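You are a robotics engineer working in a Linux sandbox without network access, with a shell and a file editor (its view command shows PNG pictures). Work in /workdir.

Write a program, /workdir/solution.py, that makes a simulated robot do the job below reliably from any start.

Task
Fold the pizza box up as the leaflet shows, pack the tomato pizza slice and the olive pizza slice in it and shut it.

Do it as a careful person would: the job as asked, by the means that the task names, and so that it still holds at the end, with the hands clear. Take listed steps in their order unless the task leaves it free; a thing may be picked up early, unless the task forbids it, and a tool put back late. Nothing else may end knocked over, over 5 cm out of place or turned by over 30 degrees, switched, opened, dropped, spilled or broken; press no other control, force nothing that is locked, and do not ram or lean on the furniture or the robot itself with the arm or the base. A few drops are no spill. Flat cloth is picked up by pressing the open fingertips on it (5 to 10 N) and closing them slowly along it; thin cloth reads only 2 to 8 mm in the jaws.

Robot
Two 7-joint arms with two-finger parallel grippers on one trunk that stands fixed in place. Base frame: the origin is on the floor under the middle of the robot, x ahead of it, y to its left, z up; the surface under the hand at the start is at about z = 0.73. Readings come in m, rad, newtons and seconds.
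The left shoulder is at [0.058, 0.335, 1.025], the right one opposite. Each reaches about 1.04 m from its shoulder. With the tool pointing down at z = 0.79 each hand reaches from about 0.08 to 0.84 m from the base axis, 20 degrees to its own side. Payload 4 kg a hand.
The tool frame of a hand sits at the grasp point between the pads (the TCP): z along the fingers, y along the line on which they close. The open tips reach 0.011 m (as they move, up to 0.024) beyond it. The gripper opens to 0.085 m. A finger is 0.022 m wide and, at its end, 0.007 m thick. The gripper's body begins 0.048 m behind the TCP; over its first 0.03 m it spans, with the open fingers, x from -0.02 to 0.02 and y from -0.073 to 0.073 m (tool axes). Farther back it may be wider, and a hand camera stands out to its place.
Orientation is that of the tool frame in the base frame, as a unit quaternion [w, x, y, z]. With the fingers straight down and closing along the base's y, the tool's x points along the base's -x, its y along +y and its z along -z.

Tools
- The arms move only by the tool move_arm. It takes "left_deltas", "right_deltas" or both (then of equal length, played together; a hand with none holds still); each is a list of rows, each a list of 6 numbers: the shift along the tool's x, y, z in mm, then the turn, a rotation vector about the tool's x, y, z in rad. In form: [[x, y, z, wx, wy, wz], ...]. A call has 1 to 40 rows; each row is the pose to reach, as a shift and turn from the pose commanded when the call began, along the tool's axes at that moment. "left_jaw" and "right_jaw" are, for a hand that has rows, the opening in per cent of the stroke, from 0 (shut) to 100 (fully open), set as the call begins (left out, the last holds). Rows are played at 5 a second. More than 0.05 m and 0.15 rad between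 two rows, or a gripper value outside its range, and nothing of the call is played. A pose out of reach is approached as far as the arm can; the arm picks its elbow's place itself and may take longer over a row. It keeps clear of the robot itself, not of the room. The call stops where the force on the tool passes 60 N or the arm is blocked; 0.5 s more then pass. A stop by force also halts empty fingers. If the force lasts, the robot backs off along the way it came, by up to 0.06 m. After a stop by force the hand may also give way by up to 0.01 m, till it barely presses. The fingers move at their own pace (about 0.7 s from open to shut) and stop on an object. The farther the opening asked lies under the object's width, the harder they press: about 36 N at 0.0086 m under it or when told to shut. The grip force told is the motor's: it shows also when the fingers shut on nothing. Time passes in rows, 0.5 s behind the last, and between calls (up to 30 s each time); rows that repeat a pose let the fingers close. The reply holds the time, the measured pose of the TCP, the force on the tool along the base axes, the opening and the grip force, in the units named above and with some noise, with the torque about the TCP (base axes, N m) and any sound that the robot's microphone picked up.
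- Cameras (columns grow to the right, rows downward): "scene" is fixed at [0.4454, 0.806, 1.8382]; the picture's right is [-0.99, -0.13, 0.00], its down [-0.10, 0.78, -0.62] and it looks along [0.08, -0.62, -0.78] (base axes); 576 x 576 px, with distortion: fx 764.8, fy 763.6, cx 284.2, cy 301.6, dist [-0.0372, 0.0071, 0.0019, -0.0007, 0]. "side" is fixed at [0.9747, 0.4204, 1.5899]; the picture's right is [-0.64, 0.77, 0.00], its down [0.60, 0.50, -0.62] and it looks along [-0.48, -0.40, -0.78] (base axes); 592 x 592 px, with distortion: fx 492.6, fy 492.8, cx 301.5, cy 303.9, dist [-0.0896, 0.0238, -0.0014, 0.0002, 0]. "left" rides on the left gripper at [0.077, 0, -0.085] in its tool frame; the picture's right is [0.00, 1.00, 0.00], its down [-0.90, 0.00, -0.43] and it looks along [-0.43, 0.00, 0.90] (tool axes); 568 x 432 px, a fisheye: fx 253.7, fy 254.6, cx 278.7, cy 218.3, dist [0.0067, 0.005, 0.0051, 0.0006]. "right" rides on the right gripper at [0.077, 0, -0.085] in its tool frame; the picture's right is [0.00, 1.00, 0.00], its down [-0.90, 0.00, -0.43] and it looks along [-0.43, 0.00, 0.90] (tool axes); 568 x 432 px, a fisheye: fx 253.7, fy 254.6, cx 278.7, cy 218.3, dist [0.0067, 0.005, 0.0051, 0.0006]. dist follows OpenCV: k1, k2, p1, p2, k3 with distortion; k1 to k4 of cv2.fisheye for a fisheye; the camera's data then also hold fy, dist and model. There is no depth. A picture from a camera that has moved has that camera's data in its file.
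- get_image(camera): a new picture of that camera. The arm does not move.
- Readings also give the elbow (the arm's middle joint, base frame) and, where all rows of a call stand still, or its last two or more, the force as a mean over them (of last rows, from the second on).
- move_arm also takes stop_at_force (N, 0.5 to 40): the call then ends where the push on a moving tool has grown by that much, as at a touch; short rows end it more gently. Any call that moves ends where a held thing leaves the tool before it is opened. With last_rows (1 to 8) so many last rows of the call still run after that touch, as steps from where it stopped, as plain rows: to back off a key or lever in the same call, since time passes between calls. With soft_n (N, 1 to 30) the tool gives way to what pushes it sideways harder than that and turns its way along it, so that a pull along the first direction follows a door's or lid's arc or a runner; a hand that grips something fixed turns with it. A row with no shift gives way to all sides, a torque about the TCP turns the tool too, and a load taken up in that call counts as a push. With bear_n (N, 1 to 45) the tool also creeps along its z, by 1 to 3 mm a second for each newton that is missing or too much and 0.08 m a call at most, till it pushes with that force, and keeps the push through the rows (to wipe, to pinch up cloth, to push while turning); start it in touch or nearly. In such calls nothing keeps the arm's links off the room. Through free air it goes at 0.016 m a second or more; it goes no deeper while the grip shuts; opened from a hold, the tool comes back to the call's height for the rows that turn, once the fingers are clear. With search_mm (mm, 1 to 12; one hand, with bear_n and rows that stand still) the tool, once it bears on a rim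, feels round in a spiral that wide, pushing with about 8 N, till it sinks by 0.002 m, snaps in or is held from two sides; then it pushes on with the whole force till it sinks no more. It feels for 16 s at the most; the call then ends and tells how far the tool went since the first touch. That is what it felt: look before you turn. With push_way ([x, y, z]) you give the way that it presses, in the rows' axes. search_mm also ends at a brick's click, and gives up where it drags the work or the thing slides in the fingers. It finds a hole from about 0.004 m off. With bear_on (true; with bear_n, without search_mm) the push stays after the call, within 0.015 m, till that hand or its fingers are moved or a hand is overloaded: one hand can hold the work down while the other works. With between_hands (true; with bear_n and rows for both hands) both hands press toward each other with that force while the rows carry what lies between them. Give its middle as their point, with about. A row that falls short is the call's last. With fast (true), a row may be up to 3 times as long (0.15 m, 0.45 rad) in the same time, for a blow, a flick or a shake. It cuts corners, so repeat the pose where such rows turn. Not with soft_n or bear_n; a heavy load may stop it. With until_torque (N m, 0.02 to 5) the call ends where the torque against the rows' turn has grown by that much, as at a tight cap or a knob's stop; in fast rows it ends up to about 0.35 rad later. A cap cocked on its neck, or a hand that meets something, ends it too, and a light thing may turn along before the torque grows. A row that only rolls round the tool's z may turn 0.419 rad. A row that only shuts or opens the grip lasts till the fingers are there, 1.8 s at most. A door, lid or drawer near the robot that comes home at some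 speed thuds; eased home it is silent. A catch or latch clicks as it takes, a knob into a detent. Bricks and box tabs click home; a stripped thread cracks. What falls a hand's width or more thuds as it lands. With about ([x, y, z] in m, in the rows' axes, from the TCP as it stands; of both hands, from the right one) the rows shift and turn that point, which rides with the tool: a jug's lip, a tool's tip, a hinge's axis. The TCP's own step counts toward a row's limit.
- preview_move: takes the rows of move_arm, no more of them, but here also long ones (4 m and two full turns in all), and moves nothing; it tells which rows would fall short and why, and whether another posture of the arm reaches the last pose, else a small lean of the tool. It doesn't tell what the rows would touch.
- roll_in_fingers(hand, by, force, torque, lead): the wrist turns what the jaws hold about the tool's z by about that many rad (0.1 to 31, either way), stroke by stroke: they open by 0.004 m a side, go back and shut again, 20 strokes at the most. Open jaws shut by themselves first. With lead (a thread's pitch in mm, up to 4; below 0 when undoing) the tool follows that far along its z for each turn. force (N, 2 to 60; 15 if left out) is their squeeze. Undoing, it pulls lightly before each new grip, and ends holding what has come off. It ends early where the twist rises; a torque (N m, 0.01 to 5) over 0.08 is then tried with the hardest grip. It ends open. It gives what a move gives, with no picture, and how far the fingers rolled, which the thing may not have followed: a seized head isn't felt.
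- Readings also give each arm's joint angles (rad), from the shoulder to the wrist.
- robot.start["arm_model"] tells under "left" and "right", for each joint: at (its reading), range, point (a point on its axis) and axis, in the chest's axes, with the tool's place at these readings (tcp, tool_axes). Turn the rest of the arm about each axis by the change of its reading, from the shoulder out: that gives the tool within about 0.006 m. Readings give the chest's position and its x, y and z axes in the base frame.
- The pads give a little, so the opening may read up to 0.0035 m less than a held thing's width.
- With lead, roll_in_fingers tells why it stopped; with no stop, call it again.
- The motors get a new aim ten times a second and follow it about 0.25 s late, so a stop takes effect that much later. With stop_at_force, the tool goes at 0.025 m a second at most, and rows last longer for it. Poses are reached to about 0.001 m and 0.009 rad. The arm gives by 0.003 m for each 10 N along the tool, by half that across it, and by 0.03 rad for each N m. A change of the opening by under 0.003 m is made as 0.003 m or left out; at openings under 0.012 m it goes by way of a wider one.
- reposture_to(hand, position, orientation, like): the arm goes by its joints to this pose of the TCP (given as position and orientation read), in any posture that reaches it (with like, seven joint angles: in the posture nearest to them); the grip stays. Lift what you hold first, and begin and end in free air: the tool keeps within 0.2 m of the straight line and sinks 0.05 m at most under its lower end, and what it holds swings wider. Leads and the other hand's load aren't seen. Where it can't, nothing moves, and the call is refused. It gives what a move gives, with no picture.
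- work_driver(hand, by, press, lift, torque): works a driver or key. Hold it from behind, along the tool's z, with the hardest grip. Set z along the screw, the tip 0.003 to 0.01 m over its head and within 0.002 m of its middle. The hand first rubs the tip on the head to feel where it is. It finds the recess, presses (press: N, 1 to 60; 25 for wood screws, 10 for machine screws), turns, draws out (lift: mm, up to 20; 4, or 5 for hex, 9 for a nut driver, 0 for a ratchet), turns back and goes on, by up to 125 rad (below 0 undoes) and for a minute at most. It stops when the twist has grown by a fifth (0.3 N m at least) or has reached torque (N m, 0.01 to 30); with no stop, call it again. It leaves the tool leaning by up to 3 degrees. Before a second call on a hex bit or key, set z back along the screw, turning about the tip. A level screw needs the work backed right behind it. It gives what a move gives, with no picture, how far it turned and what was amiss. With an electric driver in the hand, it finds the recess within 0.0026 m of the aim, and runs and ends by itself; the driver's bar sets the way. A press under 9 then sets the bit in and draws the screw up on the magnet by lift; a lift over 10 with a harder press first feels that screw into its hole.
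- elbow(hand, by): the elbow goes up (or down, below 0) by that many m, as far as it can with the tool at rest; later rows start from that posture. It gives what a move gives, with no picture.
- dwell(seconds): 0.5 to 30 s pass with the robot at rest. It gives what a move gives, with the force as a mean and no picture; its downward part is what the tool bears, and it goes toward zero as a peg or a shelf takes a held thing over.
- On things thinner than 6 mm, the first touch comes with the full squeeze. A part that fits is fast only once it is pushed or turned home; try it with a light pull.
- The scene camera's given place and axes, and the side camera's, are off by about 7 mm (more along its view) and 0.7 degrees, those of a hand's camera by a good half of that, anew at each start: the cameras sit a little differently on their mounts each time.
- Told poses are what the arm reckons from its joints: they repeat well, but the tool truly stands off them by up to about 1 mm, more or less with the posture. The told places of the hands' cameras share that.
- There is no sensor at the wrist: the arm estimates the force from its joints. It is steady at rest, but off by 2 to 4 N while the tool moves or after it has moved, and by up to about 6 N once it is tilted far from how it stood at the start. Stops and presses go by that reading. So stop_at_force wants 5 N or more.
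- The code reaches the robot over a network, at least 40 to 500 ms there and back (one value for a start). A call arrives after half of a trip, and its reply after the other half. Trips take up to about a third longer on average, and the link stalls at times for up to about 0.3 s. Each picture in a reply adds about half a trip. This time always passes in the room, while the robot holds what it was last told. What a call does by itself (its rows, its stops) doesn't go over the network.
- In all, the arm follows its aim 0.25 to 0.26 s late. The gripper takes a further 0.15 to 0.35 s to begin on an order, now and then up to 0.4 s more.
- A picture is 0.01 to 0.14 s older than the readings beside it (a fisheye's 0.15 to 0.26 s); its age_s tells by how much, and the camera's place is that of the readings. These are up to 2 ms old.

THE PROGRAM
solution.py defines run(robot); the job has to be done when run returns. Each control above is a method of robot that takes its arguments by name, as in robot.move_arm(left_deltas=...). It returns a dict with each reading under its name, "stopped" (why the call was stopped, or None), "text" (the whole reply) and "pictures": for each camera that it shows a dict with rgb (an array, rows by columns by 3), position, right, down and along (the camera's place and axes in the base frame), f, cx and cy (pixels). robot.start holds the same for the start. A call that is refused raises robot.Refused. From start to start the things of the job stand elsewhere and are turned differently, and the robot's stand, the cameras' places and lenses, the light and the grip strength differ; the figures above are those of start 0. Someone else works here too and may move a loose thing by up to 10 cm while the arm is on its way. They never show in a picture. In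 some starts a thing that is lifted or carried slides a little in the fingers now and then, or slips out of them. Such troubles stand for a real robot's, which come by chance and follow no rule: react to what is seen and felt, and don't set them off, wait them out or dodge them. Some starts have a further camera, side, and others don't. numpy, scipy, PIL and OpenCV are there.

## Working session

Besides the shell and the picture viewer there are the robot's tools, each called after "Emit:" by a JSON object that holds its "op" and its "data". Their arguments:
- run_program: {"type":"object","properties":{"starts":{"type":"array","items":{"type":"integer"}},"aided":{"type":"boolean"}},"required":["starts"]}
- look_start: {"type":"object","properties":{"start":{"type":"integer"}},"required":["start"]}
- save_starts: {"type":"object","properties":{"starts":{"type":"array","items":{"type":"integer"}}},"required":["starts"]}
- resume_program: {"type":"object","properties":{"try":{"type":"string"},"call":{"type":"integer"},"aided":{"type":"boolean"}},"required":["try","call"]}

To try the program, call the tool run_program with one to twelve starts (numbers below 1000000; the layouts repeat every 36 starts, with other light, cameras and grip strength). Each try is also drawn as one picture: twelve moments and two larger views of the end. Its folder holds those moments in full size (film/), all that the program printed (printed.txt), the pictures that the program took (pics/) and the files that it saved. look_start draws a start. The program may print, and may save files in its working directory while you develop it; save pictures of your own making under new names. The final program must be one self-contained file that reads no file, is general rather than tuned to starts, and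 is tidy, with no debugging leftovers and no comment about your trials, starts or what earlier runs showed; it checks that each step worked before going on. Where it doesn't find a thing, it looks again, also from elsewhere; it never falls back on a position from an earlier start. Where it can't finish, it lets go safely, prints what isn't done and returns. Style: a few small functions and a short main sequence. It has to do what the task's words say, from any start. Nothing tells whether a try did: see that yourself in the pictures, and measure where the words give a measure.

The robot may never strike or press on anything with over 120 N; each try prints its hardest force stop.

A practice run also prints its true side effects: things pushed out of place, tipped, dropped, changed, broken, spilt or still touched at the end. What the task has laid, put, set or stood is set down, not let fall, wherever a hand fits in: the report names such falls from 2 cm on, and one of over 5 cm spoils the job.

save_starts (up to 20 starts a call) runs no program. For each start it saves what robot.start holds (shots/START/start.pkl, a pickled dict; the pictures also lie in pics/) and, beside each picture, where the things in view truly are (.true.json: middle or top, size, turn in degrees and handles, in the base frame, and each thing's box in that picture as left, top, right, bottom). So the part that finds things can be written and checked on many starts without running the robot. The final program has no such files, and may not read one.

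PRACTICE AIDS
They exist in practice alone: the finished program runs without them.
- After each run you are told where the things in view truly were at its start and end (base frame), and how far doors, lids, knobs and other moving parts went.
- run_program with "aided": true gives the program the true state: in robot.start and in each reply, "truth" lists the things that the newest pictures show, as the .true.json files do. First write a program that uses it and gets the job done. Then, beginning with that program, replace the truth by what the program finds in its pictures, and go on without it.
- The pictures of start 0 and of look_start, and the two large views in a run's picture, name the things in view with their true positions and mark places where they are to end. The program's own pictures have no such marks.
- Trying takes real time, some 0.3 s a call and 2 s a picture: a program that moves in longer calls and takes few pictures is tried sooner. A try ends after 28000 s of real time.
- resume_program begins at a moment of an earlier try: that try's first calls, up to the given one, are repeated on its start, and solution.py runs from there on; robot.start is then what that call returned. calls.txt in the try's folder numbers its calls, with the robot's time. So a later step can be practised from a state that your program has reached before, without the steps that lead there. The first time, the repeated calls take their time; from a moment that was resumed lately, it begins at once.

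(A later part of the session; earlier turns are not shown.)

```bash
cd /workdir; ls; ls w; wc -l w/*.py; cat w/core.py
```

```text
log.txt
pics
runs
shots
solution.py
start0
w
a.png
chk.py
core.py
e1.py
e2.py
e3.py
e4.py
e5.py
e6.py
e7.py
e8.py
kin.py
lay.py
leaf.py
lib.py
m_scene_0.png
m_scene_1.png
m_scene_2.png
m_side_0.png
m_side_1.png
m_side_2.png
mont.py
off.py
q.py
st.py
summ.py
   10 w/chk.py
  191 w/core.py
   20 w/e1.py
   29 w/e2.py
   39 w/e3.py
    8 w/e4.py
   17 w/e5.py
   39 w/e6.py
   26 w/e7.py
   29 w/e8.py
   52 w/kin.py
   30 w/lay.py
    7 w/leaf.py
   25 w/lib.py
   11 w/mont.py
    8 w/off.py
   13 w/q.py
   92 w/st.py
   12 w/summ.py
  658 total
import numpy as np, cv2, json
from scipy.spatial.transform import Rotation as Rot
np.set_printoptions(suppress=True, precision=4, linewidth=200)
A=np.array
def unit(v): v=np.asarray(v,float); return v/np.linalg.norm(v)
def rot(axis,deg): return Rot.from_rotvec(unit(axis)*np.radians(deg)).as_matrix()
def tool(z,y):
    z=unit(z); y=np.asarray(y,float); y=unit(y-z*(y@z)); return np.column_stack([np.cross(y,z),y,z])
def tip(w): return 0.011+np.sqrt(0.05715**2-(w/2-0.0054)**2)-0.0434
class Halt(Exception): pass
class Bot:
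    def __init__(s,robot):
        s.r=robot; s.last=robot.start; s.cmd={h:s.meas(h) for h in('left','right')}; s.T={}; s.note(robot.start); s.n=0
    def note(s,r):
        t=r.get('truth')
        if t:
            for x in (t['things'] if isinstance(t,dict) else t): s.T[x['name']]=x
    def meas(s,h):
        q=s.last[h+'_orientation']; return A(s.last[h+'_position']),Rot.from_quat([q[1],q[2],q[3],q[0]]).as_matrix()
    def F(s,h): return A(s.last[h+'_contact_force'])
    def call(s,name,**kw):
        r=getattr(s.r,name)(**kw); s.n+=1
        if 't' in r and 'left_position' in r: s.last=r
        s.note(r); return r
    def move(s,v=0.2,w=0.6,hold=0,jaws={},log=True,opt={},contact=False,strict=True,**paths):
        paths={h:([p] if isinstance(p,tuple) else list(p)) for h,p in paths.items()}
        n=max(len(p) for p in paths.values())
        for p in paths.values(): p+= [p[-1]]*(n-len(p))
        seq={h:[] for h in paths}; prev={h:s.cmd[h] for h in paths}
        for i in range(n):
            d={h:(A(paths[h][i][0])-prev[h][0],Rot.from_matrix(prev[h][1].T@paths[h][i][1]).as_rotvec()) for h in paths}
            k=int(np.ceil(max(max(np.linalg.norm(a)/(v*0.2),np.linalg.norm(b)/(w*0.2),1) for a,b in d.values())-1e-6))
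            for h in paths:
                seq[h]+=[(prev[h][0]+d[h][0]*(j+1)/k,prev[h][1]@Rot.from_rotvec(d[h][1]*(j+1)/k).as_matrix()) for j in range(k)]
                prev[h]=(A(paths[h][i][0]),paths[h][i][1])
        for h in paths: seq[h]+=[seq[h][-1]]*hold
        N=len(next(iter(seq.values())))
        for a in range(0,N,40):
            kw=dict(opt)
            for h in paths:
                p0,R0=s.cmd[h]
                kw[h+'_deltas']=[[*(R0.T@(p-p0)*1000),*Rot.from_matrix(R0.T@R).as_rotvec()] for p,R in seq[h][a:a+40]]
                if h in jaws: kw[h+'_jaw']=float(jaws[h])/0.85
            r=s.call('move_arm',**kw); bad=False
            extra=[l for l in r['text'].split('\n') if l and not l.startswith(('stopped','t:','left_','right_','chest','left joints','right joints'))]
            if extra and not log: print('   TEXT',s.n,extra)
            if r['stopped'] and 'left the tool' in r['stopped']:
                print('   left the tool')
                for h in paths: s.cmd[h]=s.meas(h)
                return s.move(v,w,hold,jaws,log,opt,contact,strict,**{h:seq[h][-1] for h in paths})
            for h in paths:
                want=seq[h][a:a+40][-1]; m=s.meas(h)
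                e=np.linalg.norm(m[0]-want[0]); ea=Rot.from_matrix(m[1].T@want[1]).magnitude()
                free=np.linalg.norm(s.F(h))<4.5 and (e>0.003 or ea>0.03) and not contact
                off=r['stopped'] or e>0.025 or ea>0.1 or 'bear_n' in opt or 'soft_n' in opt or free
                if free and 'bear_n' not in opt and e<0.009: print('   resync',h,np.round((m[0]-want[0])*1000,1),'%.3f'%ea)
                s.cmd[h]=m if off else want
                bad=bad or r['stopped'] or e>0.025 or ea>0.1
                if bad and not log: print('   BAD',h,np.round((m[0]-want[0])*1000,1),ea,r['stopped'],s.F('left'),s.F('right'))
                if log: print(s.n,'t%.0f'%r['t'],h,m[0],'err',np.round((m[0]-want[0])*1000,1),'%.3f'%ea,'F',s.F(h),'w',r[h+'_gripper_width'],(r['stopped'] or '')[:90],[l for l in r['text'].split('\n') if not l.startswith(('stopped','t:','left_','right_','chest','left joints','right joints'))] or '')
            if bad:
                if strict and 'stop_at_force' not in opt: raise Halt()
                return False
        return True
    def pic(s,c): return s.call('get_image',camera=c)['pictures'][c]
    def angles(s):
        print('   ANG',{''.join(w[0] if w in('left','right','front','back') else w for w in n.split()[2:]):t['now'] for n,t in s.T.items() if 'now' in t and abs(t['now'])>0.5},'box',s.T['pizza box']['centre'],s.T['pizza box']['yaw'],s.T['pizza box']['tilt'])
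DOWN=np.diag([-1.,1,-1])
class Frame:
    """box frame, mm; z from the table top"""
    def __init__(s,c,yaw,z0=0.73): s.c=A([c[0],c[1],z0]); s.R=rot([0,0,1],yaw)
    def p(s,x,y,z): return s.c+s.R@A([x,y,z])/1000
    def tip(s,xyz,z=(0,0,-1),x=(1,0,0),w=0,side=0,edge=0):
        """pose whose finger tip is at xyz; z: tool z, x: camera side (box frame)"""
        z=unit(z); x=A(x,float); x=unit(x-z*(x@z)); R=s.R@np.column_stack([x,np.cross(z,x),z])
        return s.p(*xyz)-R@A([edge/1000,side*w/2000,tip(w/1000)]),R
def sd(a): return np.sin(np.radians(a))
def cd(a): return np.cos(np.radians(a))
import builtins
def print(*a):
    with open('log.txt','a') as f: builtins.print(*a,file=f)
def hold(b,f,h,xy,z,x,n=15,w=0):
    b.move(**{h:f.tip((*xy,30),z,x,w)},jaws={h:w},log=False,hold=2)
    b.move(**{h:f.tip((*xy,9),z,x,w)},log=False)
    b.move(**{h:b.cmd[h]},hold=4,opt=dict(bear_n=n,bear_on=True,push_way=list(b.cmd[h][1].T@A([0,0,-1.]))))
def lean(az,deg):
    "tool z for a hand leaning deg toward azimuth az (box frame)"
    return A((-sd(deg)*cd(az),-sd(deg)*sd(az),-cd(deg)))
def hdir(az): return A((cd(az),sd(az),0))
def corner(f,xyz,z,x,push,w=0):
    "pose whose lowest tip corner on the side `push` is at xyz"
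    z=unit(z); x=A(x,float); x=unit(x-z*(x@z)); y=np.cross(z,x); R=np.column_stack([x,y,z])
    ex=11*np.sign(x@A(push,float)) if abs(x@A(push,float))>0.3 else 0
    ey=-(7+w/2)*np.sign(y[2]) if abs(y[2])>0.03 else ((7+w/2)*np.sign(y@A(push,float)) if abs(y@A(push,float))>0.3 else 0)
    return f.p(*xyz)-f.R@R@A([ex/1000,ey/1000,tip(w/1000)]),f.R@R
def look(b,cams=('scene','side')):
    b.T={}; T={}
    for c in cams: b.pic(c)
def frame(b):
    P=[];Q=[]
    for n,q in (('left side',(-91,0)),('right side',(91,0)),('front wall',(0,-94.6)),('back wall',(0,94.7))):
        t=b.T.get('pizza box '+n)
        if t: P.append(t['pivot'][:2]); Q.append(q)
    t=b.T.get('pizza box')
    if t: P.append(t['centre'][:2]); Q.append((0,0))
    P=A(P)@[1,1j]; Q=A(Q)@[1,1j]/1000
    r=((P-P.mean())*np.conj(Q-Q.mean())).sum(); r/=abs(r); c=P.mean()-r*Q.mean()
    print('   FRAME %.4f %.4f %.1f n=%d'%(c.real,c.imag,np.degrees(np.angle(r)),len(P)))
    return Frame((c.real,c.imag),np.degrees(np.angle(r)))
SEEN={}
def ang(b,tag='',full=False):
    o=[]
    for n,t in b.T.items():
        if 'now' in t and (abs(t['now']-SEEN.get(n,0))>0.9 or full): SEEN[n]=t['now']; o.append('%s=%.0f'%(''.join(w[0] if w in('left','right','front','back') else w[:4] for w in n.split()[2:]),t['now']))
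    t=b.T.get('pizza box'); k=t and (t['centre'],t['yaw'],t['tilt'])
    if k and k!=SEEN.get('box'): SEEN['box']=k; o.append(str(k))
    print('   A%d'%b.n,tag,*o)
UP=A([0,0,1.]); VERT=A([0,0,-1.])
def press(b,f,h,xy,z,x,n=30,w=0,up=70,z0=5):
    b.move(**{h:[corner(f,(*xy,up),z,x,(0,0,0),w),corner(f,(*xy,z0),z,x,(0,0,0),w)]},jaws={h:w},log=False,v=0.12)
    b.move(**{h:b.cmd[h]},hold=4,opt=dict(bear_n=n,bear_on=True,push_way=list(b.cmd[h][1].T@VERT)),log=False)
def lift(b,h,dz=0.08,**kw):
    p,R=b.cmd[h]; b.move(**{h:(p+UP*dz,R)},log=False,**kw)
class Flap:
    def __init__(s,b,f,h,hinge,u,L,x): s.b,s.f,s.h,s.hinge,s.u,s.L,s.x=b,f,h,A([*hinge,0.]),A([*u,0.]),L,x
    def P(s,r,z): return corner(s.f,s.hinge+s.u*r+UP*z,VERT,s.x,-s.u)
    def go(s,pts,**kw):
        s.b.move(**{s.h:[s.P(*p) for p in pts]},**{'log':False,'contact':True,**kw})
        p,R=s.b.meas(s.h); p0,R0=s.P(*pts[-1]); c=A([0.011*np.sign(R[:,0]@s.f.R@-s.u),0,tip(0)])
        return (p+R@c-p0-R0@c)@s.f.R@s.u*1000
    def seat(s,z,dep=9):
        L=s.L
        s.go([(L+7,z),(L+7,6)],v=0.1)
        pts=[(L+7,-1.8)]
        for k in range(4):
            lag=s.go(pts+[(L-dep,-1.8)],v=0.04); pts=[]
            print('   seat lag %.1f'%lag,s.b.F(s.h))
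            s.hinge=s.hinge+s.u*(lag-dep)
            if abs(lag-dep)<1.3: return
    def rise(s,angles,dep=9):
        lag=s.go([(s.L*cd(a)-dep,s.L*sd(a)*0.95-0.5) for a in angles],v=0.05)
        print('   rise',angles[-1],'lag %.1f'%lag,s.b.F(s.h)); ang(s.b); return lag>3
    def raise_(s,up=75,first=True):
        s.go([(s.L+7,up)],jaws={s.h:0},v=0.15)
        for k in range(5):
            s.seat(25)
            if first:
                if not s.rise([1,2,3.5,5,7.5,10,13,16,19,22]): continue
                s.seat(20)
            if s.rise([2,4,7,11,15,19,23,28]): break
        else: raise Halt()
        s.go([(s.L*cd(a)-9,s.L*sd(a)*0.95) for a in (34,40)]+[(1,s.L*0.61)],v=0.05)
    def crease(s,top,wait,r=None,up=75):
        r=r or s.L*0.8
        arc=lambda a:(r*cd(a)+sd(a),0.75+r*sd(a)-cd(a))
        s.go([arc(a) for a in list(range(110,top,15))+[top]],v=0.05); ang(s.b,'top')
        s.b.call('dwell',seconds=wait); ang(s.b,'held %g %s'%(wait,s.b.F(s.h)))
        s.go([arc(a) for a in range(top-15,90,-15)]+[(20,r),(24,up)],v=0.06); ang(s.b,'rest')
def drag2(b,f,g,pl=(0,-70),pr=(0,200),z=-3):
    P=lambda f,z:dict(left=corner(f,(*pl,z),lean(-90,15),(-1,0,0),(0,0,0)),right=corner(f,(*pr,z),lean(90,10),(-1,0,0),(0,0,0)))
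    travel(b,**P(f,90)); b.move(**P(f,10),jaws=dict(left=0,right=0),log=False,v=0.1); b.move(**P(f,z),v=0.04,contact=True)
    b.move(**P(g,z),v=0.05,w=0.2,contact=True); b.move(**P(g,90),log=False,v=0.1)
def ear(b,f,h,sx,sy,x,d=18,tilt=0,wait=1):
    P=lambda X,Y,z=14:f.tip((sx*X,sy*Y,z),lean(90+90*sx,tilt*min(1,max(0,X-50)/60)),x=x)
    travel(b,**{h:P(120,130,90)}); b.move(**{h:[P(120,130)]},log=False,v=0.12)
    b.move(**{h:[P(75,134),P(48,120),P(42,90)]},v=0.06,contact=True,log=False); ang(b,'mid')
    b.move(**{h:[P(48,66),P(90-d-11,59)]},v=0.04,contact=True,log=False); b.call('dwell',seconds=wait); ang(b,'ear')
    b.move(**{h:[P(40,58),P(14,58),P(14,58,80)]},v=0.06,log=False); ang(b,'rest')
def run(robot):
    b=Bot(robot)
    try: main(b)
    except Halt: print('HALT')
    look(b); ang(b,'end')
def twist(R):
    "swing vector and camera azimuth (deg) of a tool orientation"
    z=R[:,2]; ax=np.cross(VERT,z); n=np.linalg.norm(ax)
    sw=ax/n*np.arctan2(n,z@VERT) if n>1e-9 else ax
    x=Rot.from_rotvec(-sw).apply(R[:,0]); return sw,np.degrees(np.arctan2(x[1],x[0]))
def turn_path(h,a,c,n=6):
    lo={'right':-150,'left':150}[h]
    (s0,a0),(s1,a1)=twist(a[1]),twist(c[1]); a0=(a0-lo)%360+lo; a1=(a1-lo)%360+lo
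    return [(a[0]+(c[0]-a[0])*t,Rot.from_rotvec(s0+(s1-s0)*t).as_matrix()@rot(UP,a0+(a1-a0)*t-180)@DOWN) for t in np.arange(1,n+1)/n]
def travel(b,**to):
    b.move(**{h:turn_path(h,b.cmd[h],p) for h,p in to.items()},log=False,w=0.7)
def drag(b,f,g,h,cam,n=8):
    x=hdir(cam)
    travel(b,**{h:f.tip((0,0,90),x=x,w=85)})
    press(b,f,h,(0,0),VERT,x,n,85,up=40)
    p,R=b.cmd[h]; D=g.R@f.R.T
    b.move(**{h:(g.c+D@(p-f.c),D@R)},v=0.06,w=0.3,opt=dict(bear_n=n),hold=2)
    lift(b,h,0.1)
```

```bash
cd /workdir; cat w/st.py; echo ------; cat w/e6.py; echo ------; cat w/e8.py
```

```text
X=(-1,0,0)
def sides(b):
    f=frame(b); Y=-40
    for s,w,h in ((1,'left','right'),(-1,'right','left')):
        x=(-s,0,0); d=1 if h=='right' else -1
        travel(b,**{h:corner(f,(-25*s,Y+25*d,80),lean(90*d,45),x,(0,0,0)),w:f.tip((160*s,Y,130),x=x)})
        press(b,f,h,(-25*s,Y+25*d),lean(90*d,45),x)
        F=Flap(b,f,w,(91*s,Y),(s,0),52,x); F.raise_(); F.crease(154,12)
        lift(b,w,0.08); lift(b,h,0.08); look(b); f=frame(b)
        travel(b,left=f.tip((0,-170,160),x=X),right=f.tip((0,130,160),x=X))
    print('CALL sides',b.n)
def ears(b):
    f=frame(b)
    press(b,f,'left',(0,-50),lean(-90,35),X,25)
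    ear(b,f,'right',-1,1,X,d=20,wait=2)
    lift(b,'left',0.1); lift(b,'right',0.05)
    travel(b,left=f.tip((60,-50,120),x=X),right=corner(f,(-30,190,100),lean(90,30),X,(0,0,0)))
    press(b,f,'right',(-30,190),lean(90,30),X,30)
    ear(b,f,'left',1,1,X,d=20,wait=2); lift(b,'right',0.1)
    travel(b,left=f.tip((60,-150,120),x=X),right=corner(f,(0,45,120),lean(90,30),X,(0,0,0)))
    press(b,f,'right',(0,45),lean(90,30),X,30)
    for s in (1,-1): ear(b,f,'left',s,-1,X,d=20,wait=2)
    print('CALL ears',b.n)
def front(b):
    look(b); f=frame(b); x=(0,1,0)
    travel(b,left=f.tip((0,-215,110),x=x))
    F=Flap(b,f,'left',(0,-149),(0,-1),53.5,x)
    F.go([(F.L+7,75)],jaws={'left':0},v=0.15)
    for k in range(4):
        F.seat(25)
        if F.rise([1,2,3.5,5,7.5,10,13,16,19,22]): break
    F.seat(20)
    G=Flap(b,f,'left',F.hinge[:2]+(0,54.4),(0,-1),107.9,x)
    G.rise([1,2,3.5,5.5,7.5,10,13]); G.rise([16,20,24]); G.rise([28,33]); G.rise([38,44])
    pol=lambda R,a:(R*cd(a),R*sd(a))
    for p in ((96,54),(95,62),(94,72),(93,84),(92,96),(91,108),(90,118)): G.go([pol(*p)],v=0.05); ang(b,'%s %s'%(p,b.F('left')))
    b.call('dwell',seconds=8); b.pic('side')
    G.go([pol(92,a) for a in (105,90,75,60,45)]+[(90,70),(95,120)],v=0.06); ang(b,'front rest'); look(b)
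    print('CALL front',b.n)
def roll(b):
    f=frame(b); w=36
    O=lambda r,z,t,w=w:f.tip(A([0,-94.6-r,z])+A([0,cd(t),sd(t)])*w/2,lean(-90,t),X,w)
    U=lambda a,R=80:O(R*cd(a)+27.6,R*sd(a)-33,50)
    travel(b,left=O(110,100,50)); b.move(left=[O(110,22,50),U(45)],jaws={'left':w},log=False,v=0.1); ang(b)
    b.move(left=[U(a) for a in (55,65,75,85,97,108)],v=0.04,w=0.35,contact=True,log=False); ang(b,b.F('left'))
    for z,t,k in ((43,40,30),(45,28,24),(46,15,19),(46,0,15),(40,0,15),(30,0,15),(22,0,11),(16,0,8)):
        b.move(left=O(0,z,t,k),jaws={'left':k},hold=2,v=0.03,w=0.35,contact=True,log=False); ang(b,'%s %s %s %s'%((z,t,k),b.F('left'),b.last['left_gripper_width'],b.last['left_grasp_force']))
    b.move(left=O(0,16,0,6),jaws={'left':0},hold=5,contact=True); ang(b,'pinch'); print(list(b.last))
    print('CALL pinched',b.n)
    b.move(left=b.cmd['left'],jaws={'left':24},hold=4,contact=True); ang(b,'open'); b.call('dwell',seconds=5); b.pic('left'); ang(b,'later')
def grab(b,f):
    P=lambda z,w:f.tip((0,-92.3,z),x=X,w=w)
    travel(b,left=P(90,40)); b.move(left=P(20,40),jaws={'left':40},v=0.1,log=False); b.move(left=P(20,6),jaws={'left':0},hold=6,contact=True)
def carry(b,f,g):
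    p,R=b.cmd['left']; D=g.R@f.R.T
    b.move(left=(g.c+D@(p-f.c),D@R),v=0.08,w=0.3,contact=True,log=False)
    b.move(left=b.cmd['left'],jaws={'left':30},hold=4,contact=True,log=False); lift(b,'left',0.1); ang(b,'carried')
    return g
def wings(b,f):
    travel(b,right=corner(f,(-25,275,90),lean(90,40),X,(0,0,0)),left=f.tip((150,245,110),x=X))
    press(b,f,'right',(-25,275),lean(90,40),X)
    F=Flap(b,f,'left',(87.3,245),(1,0),43.7,X); F.raise_(); F.crease(160,12)
    lift(b,'left',0.05); lift(b,'right',0.12); look(b); f=frame(b)
    grab(b,f); f=carry(b,f,Frame((0.31,-0.03),180)); look(b); f=frame(b)
    travel(b,left=corner(f,(0,215,110),lean(-90,45),X,(0,0,0)),right=f.tip((-150,245,110),x=X))
    press(b,f,'left',(0,215),lean(-90,45),X)
    F=Flap(b,f,'right',(-87.3,245),(-1,0),43.7,X); F.raise_(); F.crease(160,12)
    print('CALL wings',b.n); x=(0,-1,0)
    travel(b,right=f.tip((0,390,100),x=x))
    F=Flap(b,f,'right',(0,328.2),(0,1),43.8,x); F.raise_(); F.crease(168,12)
    print('CALL flap',b.n)
def lid(b):
    lift(b,'left',0.1); look(b); f=frame(b); x=(0,-1,0)
    travel(b,left=corner(f,(0,0,120),lean(-90,30),X,(0,0,0))); press(b,f,'left',(0,0),lean(-90,30),X)
    F=Flap(b,f,'right',(0,94.7),(0,1),234.5,x)
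    F.go([(245,60)],v=0.1); F.seat(25); F.rise([0.25,0.5,0.8,1.2,1.7,2.3,3,3.7,4.5,5.3,7,9]); F.rise([12,16,20,25,30])

    pol=lambda R,a:(R*cd(a),R*sd(a))
    for p in ((222,40),(220,50),(218,60),(216,72),(215,85)): F.go([pol(*p)],v=0.08); ang(b,'%s %s'%(p,b.F('right')))
    b.call('dwell',seconds=6)
    F.go([pol(215,a) for a in (70,55,42)]+[(215,140)],v=0.08); ang(b,'lid rest'); lift(b,'left',0.1); look(b); ang(b,'free')
    print('CALL lid',b.n)
def shut(b):
    f=frame(b); x=(0,-1,0)
    travel(b,left=corner(f,(0,-125,120),lean(-90,45),X,(0,0,0))); b.move(left=[corner(f,(0,Y,25),lean(-90,45),X,(0,0,0)) for Y in (-125,-106)],v=0.08,log=False)
    F=Flap(b,f,'right',(0,94.7),(0,1),234.5,x); pol=lambda R,a:(R*cd(a),R*sd(a))
    F.go([pol(200,a) for a in (30,42,55,70,85,100,110)],v=0.08); ang(b,'up')
    for a in (130,140,150,158,165,170,175,180):
        F.go([(150*cd(a)+sd(a),52.5+150*sd(a)-cd(a))],v=0.05); ang(b,'%s %s %s'%(a,b.F('right'),b.F('left')))
        if a in (140,165): b.pic('side')
    F.go([(-150,51)],v=0.02); ang(b,b.F('right')); b.call('dwell',seconds=5); b.pic('side')
    lift(b,'right',0.2); ang(b,'off'); lift(b,'left',0.15); b.call('dwell',seconds=5); look(b); ang(b,'final',True)
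------
def edge(F,first=True):
    F.go([(F.L+7,75)],jaws={F.h:0},v=0.15)
    for k in range(4):
        F.seat(25)
        if F.rise([1,2,3.5,5,7.5,10,13,16,19,22]): break
    F.seat(20); F.rise([2,4,7,11,15,19,23,28])
    F.go([(F.L*cd(a)-9,F.L*sd(a)*0.95) for a in (34,40)]+[(1,F.L*0.61)],v=0.05); ang(F.b,'up')
def wings(b,f):
    travel(b,right=corner(f,(-25,275,90),lean(90,40),X,(0,0,0)),left=f.tip((150,245,110),x=X))
    press(b,f,'right',(-25,275),lean(90,40),X)
    F=Flap(b,f,'left',(87.3,245),(1,0),43.7,X); edge(F); F.crease(160,12)
    lift(b,'left',0.05); lift(b,'right',0.12); look(b); f=frame(b)
    grab(b,f); f=carry(b,f,Frame((0.31,-0.03),180)); look(b); f=frame(b)
    travel(b,left=corner(f,(0,215,110),lean(-90,45),X,(0,0,0)),right=f.tip((-150,245,110),x=X))
    press(b,f,'left',(0,215),lean(-90,45),X)
    F=Flap(b,f,'right',(-87.3,245),(-1,0),43.7,X); edge(F); F.crease(160,12)
    print('CALL wings',b.n); x=(0,-1,0)
    travel(b,right=f.tip((0,390,100),x=x))
    F=Flap(b,f,'right',(0,328.2),(0,1),43.8,x)
    F.go([(F.L+7,75),(F.L+7,6)],v=0.1); F.go([(F.L*cd(a)-9,F.L*sd(a)*0.95) for a in (11,19,28,34,40)]+[(1,F.L*0.61)],v=0.05); ang(b,'up')
    F.crease(168,12); lift(b,'right',0.1); lift(b,'left',0.1)
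    print('CALL flap',b.n)
def pack(b,f,name,Y,steps):
    t=b.T[name]; az=(t['yaw']-185)%180+185; g=Frame(t['centre'],az); x=(1,0,0)
    travel(b,left=g.tip((0,0,110),x=x,w=70)); b.move(left=g.tip((0,0,15),x=x,w=54),jaws={'left':68},v=0.1,log=False)
    for w in steps:
        b.move(left=b.cmd['left'],jaws={'left':w},hold=4,log=False,contact=True); print('   grip',w,b.last['left_gripper_width'],b.last['left_grasp_force'])
    F0=b.F('left'); lift(b,'left',0.1,v=0.08); print('   lifted',b.last['left_gripper_width'],b.last['left_grasp_force'],b.F('left')-F0,b.T[name]['centre'],b.T[name]['tilt'])
    x=(1,0,0) if az<270 else X
    travel(b,left=f.tip((0,Y,115),x=x,w=54)); b.move(left=f.tip((0,Y,5),x=x,w=54),v=0.08,contact=True)
    b.move(left=b.cmd['left'],jaws={'left':60},hold=3,log=False,contact=True); lift(b,'left',0.15,v=0.1); print('   put',b.T[name]['centre'],b.T[name]['yaw'],b.T[name]['tilt']); ang(b)
def main(b):
    b.move(right=b.cmd['right'],jaws={'right':50},hold=4,contact=True,log=False); lift(b,'right',0.1); lift(b,'left',0.1)
    look(b); ang(b,'start'); f=frame(b)
    wings(b,f)
    look(b); f=frame(b); b.pic('left')
    pack(b,f,'tomato pizza slice',47,(55,52)); look(b)
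    pack(b,f,'olive pizza slice',-22,(56,53,50))
    print('CALL packed',b.n)
------
def main(b):
    look(b); ang(b,'start'); f=frame(b)
    def G(a,psi,R=233.5,w=1.5,off=18): return f.tip((0,94.7+R*cd(a)+off*cd(psi),R*sd(a)+off*sd(psi)),(0,-cd(psi),-sd(psi)),X,w)
    back=(0,1,0)
    travel(b,left=G(0,112,off=90),right=corner(f,(0,420,200),lean(90,20),back,(0,-1,0)))
    b.move(left=G(0,112),jaws={'left':36},v=0.1,log=False); b.move(left=G(0,112),jaws={'left':0},hold=5,contact=True); ang(b,'pinched')
    b.move(left=[G(a,112+a*0.15,233.5) for a in (5,10,20,30,40,50,60,70,78,85)],v=0.1,contact=True,log=False); ang(b,b.F('left'))
    def P(beta,gam,d,t,gap=0):
        th=beta+gam; return corner(f,(0,94.7+52*cd(beta)+d*cd(th)+(1+gap)*sd(th),0.75+52*sd(beta)+d*sd(th)-(1+gap)*cd(th)),lean(90,t),back,(0,-1,0))
    b.move(right=[P(85,0,70,45,70),P(85,0,70,45,12),P(85,0,70,45,1)],v=0.12,contact=True,log=False); ang(b,'behind')
    b.move(left=b.cmd['left'],jaws={'left':50},hold=3,contact=True,log=False); ang(b,'let go')
    b.move(left=G(85,125,234,off=80),log=False); ang(b,'off')
    H=lambda Y,z,t=70:f.tip((0,Y,z),lean(-90,t),(0,1,1))
    b.move(left=b.cmd['left'],jaws={'left':0},log=False); travel(b,left=H(-130,220,50))
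    b.move(left=[H(-135,38,60),H(-101,38,60)],v=0.15,log=False,contact=True); ang(b,'stop')
    print('CALL ready',b.n)
    for g,d,t in ((0,45,40),(15,40,35),(30,40,28),(45,42,20),(58,70,12),(66,100,6),(70,120,0)):
        b.move(right=P(90,g,d,t),v=0.05,contact=True,log=False); ang(b,'%s %s %s'%(g,b.F('right'),b.F('left')))
    b.move(left=[H(-130,45,62),H(-130,115)],v=0.1,contact=True,log=False); ang(b,'before'); b.pic('side')
    for Y in (-105,-95,-84): b.move(left=H(Y,-15-Y),v=0.04,contact=True,log=False); ang(b,'tuck %s'%b.F('left'))
    b.pic('side')
    b.move(left=H(-87.5,66.5),right=P(90,80,135,0),v=0.03,contact=True,log=False); ang(b,'in %s %s'%(b.F('right'),b.F('left')))
    b.move(left=[H(-125,75)],v=0.06,contact=True,log=False); ang(b,'out')
    print('CALL tucked',b.n)
    for g,d,t in ((85,150,0),(89,155,0),(91.5,158,0)):
        ok=b.move(right=P(90,g,d,t),v=0.025,contact=True,log=False,opt=dict(stop_at_force=15)); ang(b,'%s %s %s'%(g,b.F('right'),b.F('left')))
        if not ok: break
    b.pic('side'); print('CALL down',b.n)
    lift(b,'right',0.15,v=0.05); ang(b,'off'); b.move(left=[H(-150,150)],log=False); b.call('dwell',seconds=30); look(b); ang(b,'final',True)
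```

```bash
cd /workdir; cat w/lib.py; echo -----; cat w/lay.py; echo -----; cat w/kin.py; echo -----; cat w/off.py; echo -----; cat w/e4.py; echo -----; diff <(cat w/core.py w/st.py) runs/034_start4/solution.py | grep '^>' ; echo ------; diff <(cat w/core.py w/st.py) runs/035_start4/solution.py | grep '^>'
```

```text
import json,pickle,glob,numpy as np,cv2
def loadpic(path):
    c=json.load(open(path.replace('.png','.json')))
    c={k:(np.array(v) if isinstance(v,list) else v) for k,v in c.items()}
    c['rgb']=cv2.imread(path)[:,:,::-1].copy()
    return c
def project(c,P):
    P=np.asarray(P,float)-c['position']
    x,y,z=P@c['right'],P@c['down'],P@c['along']
    d=c.get('dist',np.zeros(5))
    if c.get('model')=='fisheye':
        r=np.hypot(x,y)+1e-12; th=np.arctan2(r,z); t2=th*th
        s=th*(1+t2*(d[0]+t2*(d[1]+t2*(d[2]+t2*d[3]))))/r
        u,v=x*s,y*s
    else:
        a,b=x/z,y/z; r2=a*a+b*b; k=1+r2*(d[0]+r2*(d[1]+r2*d[4]))
        u=a*k+2*d[2]*a*b+d[3]*(r2+2*a*a); v=b*k+d[2]*(r2+2*b*b)+2*d[3]*a*b
    return np.stack([c['f']*u+c['cx'],c.get('fy',c['f'])*v+c['cy']],-1)
def ortho(c,o,ex,ey,w,h,res):
    u,v=np.meshgrid((np.arange(int(w/res))+.5)*res-w/2,(np.arange(int(h/res))+.5)*res-h/2)
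    P=np.array(o)+u[...,None]*np.array(ex)+v[...,None]*np.array(ey)
    m=project(c,P).astype(np.float32)
    return cv2.remap(c['rgb'],m[...,0],m[...,1],cv2.INTER_CUBIC)
def save(p,im,gain=1.0):
    cv2.imwrite(p,np.clip(im[:,:,::-1].astype(float)*gain,0,255).astype(np.uint8))
-----
import sys,json,glob; sys.path.insert(0,'w')
from lib import *
OUT=[(0,-202.5),(86,-202.5),(91,-147),(91,-149),(132,-149),(143,-129),(143,129),(132,149),(87.3,150),(131,200),(131,305),(87.3,322),(82,328),(71,372),(0,372)]
OUT=np.array(OUT+[(-x,y) for x,y in OUT[::-1]])/1000
def truth(s):
    T={}
    for f in glob.glob(f'shots/{s}/pics/*.true.json'):
        t=json.load(open(f))
        for x in (t['things'] if isinstance(t,dict) else t): T[x['name']]=x
    return T
def R2(a): a=np.radians(a); return np.array([[np.cos(a),-np.sin(a)],[np.sin(a),np.cos(a)]])
if __name__=='__main__':
  tiles=[]
  for s in range(36):
    T=truth(s); c=loadpic(f'shots/{s}/pics/000_side.png')
    res=0.005; o=np.array([0.55,-0.2,0.73])
    im=np.ascontiguousarray(np.clip(ortho(c,o,[0,-1,0],[-1,0,0],1.4,0.9,res)*1.6,0,255).astype(np.uint8)[:,:,::-1])
    px=lambda P:np.int32(np.c_[(-(P[:,1]-o[1])+0.7)/res,(-(P[:,0]-o[0])+0.45)/res])
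    b=T['pizza box']; cv2.polylines(im,[px(OUT@R2(b['yaw']).T+b['centre'][:2])],True,(0,0,255))
    txt=f"{s} box {b['centre'][:2]} {b['yaw']}"
    for n,t in T.items():
        if 'size' in t and 'centre' in t and n!='pizza box':
            q=np.array([[1,1],[1,-1],[-1,-1],[-1,1]])*np.array(t['size'][:2])/2@R2(t['yaw']).T+t['centre'][:2]
            cv2.polylines(im,[px(q)],True,(255,0,0))
            if n=='pizza box leaflet': k=q[np.argsort(q@R2(t['yaw'])[:,1]*np.sign(R2(t['yaw'])[0,1]))[:2]]; txt+=f" leaf {k[np.argsort(k[:,1])].round(2).tolist()}"
            if n=='serving board': txt+=f" board {t['centre'][:2]} ymin {q[:,1].min():.3f}"
    for x in (0.2,0.4,0.6,0.8): cv2.polylines(im,[px(np.array([[x,0.5],[x,0.46]]))],False,(0,255,0))
    cv2.polylines(im,[px(np.array([[0.1,0],[0.16,0]]))],False,(0,255,0))
    cv2.putText(im,str(s),(3,14),0,0.5,(0,255,255)); tiles.append(im); print(txt)
  cv2.imwrite('w/a.png',np.vstack([np.hstack(tiles[i:i+6]) for i in range(0,36,6)]))
-----
class Arm:
    def __init__(s,model,chest):
        s.at=A(model['at']); s.rng=A(model['range']); s.pt=A(model['point'])+chest; s.ax=A([unit(a) for a in model['axis']])
        s.tcp=A(model['tcp'])+chest; s.R0=A(model['tool_axes']).T
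    def fk(s,q):
        R=np.eye(3); t=np.zeros(3); P=[];W=[]
        for p,a,d in zip(s.pt,s.ax,q-s.at):
            P.append(R@p+t); W.append(R@a)
            Q=Rot.from_rotvec(a*d).as_matrix(); t=t+R@(p-Q@p); R=R@Q
        return R@s.tcp+t,R@s.R0,A(P),A(W)
    def step(s,q,p,R,pull=None):
        p0,R0,P,W=s.fk(q)
        e=np.r_[p-p0,Rot.from_matrix(R@R0.T).as_rotvec()]
        J=np.vstack([np.cross(W,p0-P).T,W.T]); Ji=J.T@np.linalg.inv(J@J.T+1e-4*np.eye(6))
        dq=Ji@e
        if pull is not None: dq+=(np.eye(7)-Ji@J)@pull
        return q+dq*min(1,0.3/max(abs(dq).max(),1e-9)),e
    def ik(s,p,R,q3=-0.5):
        """elbow-up posture with the third joint near q3"""
        q=s.at.copy(); q[2]=q3
        for it in range(60):
            if it<3:
                R0=s.fk(q); x=R0[1][:,0]; q[6]+=np.arctan2(np.cross(x,R[:,0])@R0[3][6],x@R[:,0])
            q,e=s.step(q,p,R,np.eye(7)[2]*(q3-q[2]))
            q[3]=max(q[3],0.05)
        if abs(q[4])>np.pi/2 and abs((q[4]+np.pi)%(2*np.pi)-np.pi)>2.2: q[4]+=np.pi; q[5]*=-1; q[6]+=np.pi
        q=(q+np.pi)%(2*np.pi)-np.pi
        return q,np.linalg.norm(e[:3]),min((q-s.rng[:,0]).min(),(s.rng[:,1]-q).min())
def hand_boxes(w):
    t=tip(w/1000)*1000; h=w/2; B=[]
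    k=64+9*w/85; kz=-62-26*w/85
    for s in (1,-1):
        for x,y0,y1,z0,z1 in [(11,h,h+7,t-38,t),(11,h,h+12,t-40,t-7),(17,h,h+34,t-54,t-40)]+[(20,(h+34)*(1-u)+k*u-16,(h+34)*(1-u)+k*u,(t-47)*(1-u)+kz*u-7,(t-47)*(1-u)+kz*u+5) for u in (0.25,0.5,0.75,1)]:
            B.append((-x,x,*sorted((s*y0,s*y1)),z0,z1))
    B+=[(-20,20,-42,42,-102,-48),(-38,38,-38,38,-160,-102),(-42,42,-42,42,-350,-160),(-56,-30,-20,20,-122,-84),(66,102,-18,18,-115,-84),(38,70,-6,6,-127,-105),(38,85,-45,45,-167,-139)]
    return A(B,float)
def hand_points(w,res=9):
    out=[]
    for b in hand_boxes(w):
        g=[np.linspace(b[2*i],b[2*i+1],int(np.ceil((b[2*i+1]-b[2*i])/res))+1) for i in range(3)]
        P=np.stack(np.meshgrid(*g),-1).reshape(-1,3)
        out.append(P[((P==b[::2])|(P==b[1::2])).any(1)])
    return np.vstack(out)/1000
_HP={}
def hp(pose,w):
    if w not in _HP: _HP[w]=hand_points(w,14)
    return _HP[w]@pose[1].T+pose[0]
def dist_to_hand(P,pose,w):
    L=(P-pose[0])@pose[1]*1000; B=hand_boxes(w)
    d=np.maximum(np.maximum(B[None,:,::2]-L[:,None],L[:,None]-B[None,:,1::2]),0)
    return np.sqrt((d*d).sum(2)).min()
def gap(a,wa,b,wb): return dist_to_hand(hp(a,wa),b,wb)
-----
import pickle,sys
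exec(open('/workdir/w/core.py').read().split('import builtins')[0]); exec(open('/workdir/w/kin.py').read())
S=pickle.load(open('/workdir/shots/4/start.pkl','rb'))
ARM={h:Arm(S['arm_model'][h],A(S['chest position'])) for h in ('left','right')}
def lean(az,deg):
    "tool z for a hand leaning deg toward azimuth az (box frame)"
    return (-sd(deg)*cd(az),-sd(deg)*sd(az),-cd(deg))
def hdir(az): return (cd(az),sd(az),0)
-----
def main(b):
    P=lambda x,y,z,az:(A([x,y,z]),rot(UP,az-180)@DOWN)
    b.move(left=P(0.42,0.17,1.09,180),right=P(0.42,-0.22,1.09,180),jaws=dict(left=0,right=0),log=False,hold=2)
    b.pic('left'); b.pic('right')
    travel(b,left=P(0.42,0.1,1.06,360),right=P(0.42,-0.27,1.06,0)); b.move(left=b.cmd['left'],hold=1,log=False)
    b.pic('left'); b.pic('right')
    json.dump(b.T,open('truth.json','w'))
def run(robot): main(Bot(robot))
-----
> def backwall(b,f):
>     x=(0,-1,0)
>     travel(b,left=corner(f,(0,215,110),lean(-90,45),X,(0,0,0)),right=f.tip((0,390,110),x=x))
>     press(b,f,'left',(0,215),lean(-90,45),X)
>     F=Flap(b,f,'right',(0,328.2),(0,1),43.8,x); F.go([(F.L+7,75)],jaws={'right':0},v=0.15)
>     for k in range(4):
>         F.seat(25)
>         if F.rise([1,2,3.5,5,7.5,10,13,16,19,22]): break
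>     F.seat(20); F.rise([2,4,7,11,15,19,23,28])
>     F.go([(F.L*cd(a)-9,F.L*sd(a)*0.95) for a in (34,40)]+[(1,F.L*0.61)],v=0.05); ang(b,'up')
>     F.go([(30,30),(34,90)],v=0.08); ang(b,'rest')
>     G=lambda a,R=233.5,w=1.5:f.tip((0,94.7+R*cd(a),R*sd(a)+10),x=X,w=w)
>     travel(b,right=f.tip((0,328.2,90),x=X,w=85)); b.move(right=G(0,w=85),jaws={'right':85},log=False,v=0.1)
>     b.move(right=G(0),jaws={'right':0},hold=6,contact=True); ang(b,'pinched')
>     lift(b,'left',0.12); travel(b,left=corner(f,(0,0,120),lean(-90,25),X,(0,0,0))); press(b,f,'left',(0,0),lean(-90,25),X)
>     print('CALL handle',b.n)
>     for aa in ((5,10),(20,30),(40,50),(60,70),(80,88)): b.move(right=[G(a,234.5) for a in aa],v=0.1,contact=True,log=False); ang(b,'%s %s'%(aa,b.F('right')))
>     print('CALL top',b.n); b.pic('side'); b.call('dwell',seconds=3)
>     for aa in ((80,70,60,50),(40,30,20),(10,5,0)): b.move(right=[G(a,234.5) for a in aa],v=0.1,contact=True,log=False); ang(b,'%s %s'%(aa,b.F('right')))
>     print('CALL back',b.n)
>     b.move(right=b.cmd['right'],jaws={'right':85},hold=5,contact=True,log=False); ang(b,'open')
>     lift(b,'right',0.2); ang(b,'free'); b.call('dwell',seconds=5); ang(b,'later')
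> def main(b):
>     look(b); ang(b,'start'); f=frame(b)
>     grab(b,f); f=carry(b,f,Frame((0.345,-0.03),180)); look(b); f=frame(b)
>     backwall(b,f)
------
> def backwall(b,f):
>     x=(0,-1,0)
>     F=Flap(b,f,'right',(0,329),(0,1),43.8,x); F.crease(140,0.5)
>     G=lambda a,R=233.5,w=1.5:f.tip((0,94.7+R*cd(a),R*sd(a)+10),x=X,w=w)
>     travel(b,right=f.tip((0,328.2,90),x=X,w=56)); b.move(right=G(0),jaws={'right':56},log=False,v=0.1)
>     b.move(right=G(0),jaws={'right':0},hold=6,contact=True); ang(b,'pinched')
>     lift(b,'left',0.12); travel(b,left=corner(f,(0,0,120),lean(-90,25),X,(0,0,0))); press(b,f,'left',(0,0),lean(-90,25),X)
>     print('CALL handle',b.n)
>     for aa in ((5,10),(20,30),(40,50),(60,70),(80,88)): b.move(right=[G(a,234.5) for a in aa],v=0.1,contact=True,log=False); ang(b,'%s %s'%(aa,b.F('right')))
>     print('CALL top',b.n); b.pic('side'); b.call('dwell',seconds=3)
>     for aa in ((80,70,60,50),(40,30,20),(10,5,0)): b.move(right=[G(a,234.5) for a in aa],v=0.1,contact=True,log=False); ang(b,'%s %s'%(aa,b.F('right')))
>     print('CALL back',b.n)
>     b.move(right=b.cmd['right'],jaws={'right':85},hold=5,contact=True,log=False); ang(b,'open')
>     lift(b,'right',0.2); ang(b,'free'); b.call('dwell',seconds=5); ang(b,'later')
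> def main(b):
>     look(b); ang(b,'start'); f=frame(b)
>     backwall(b,f)
```

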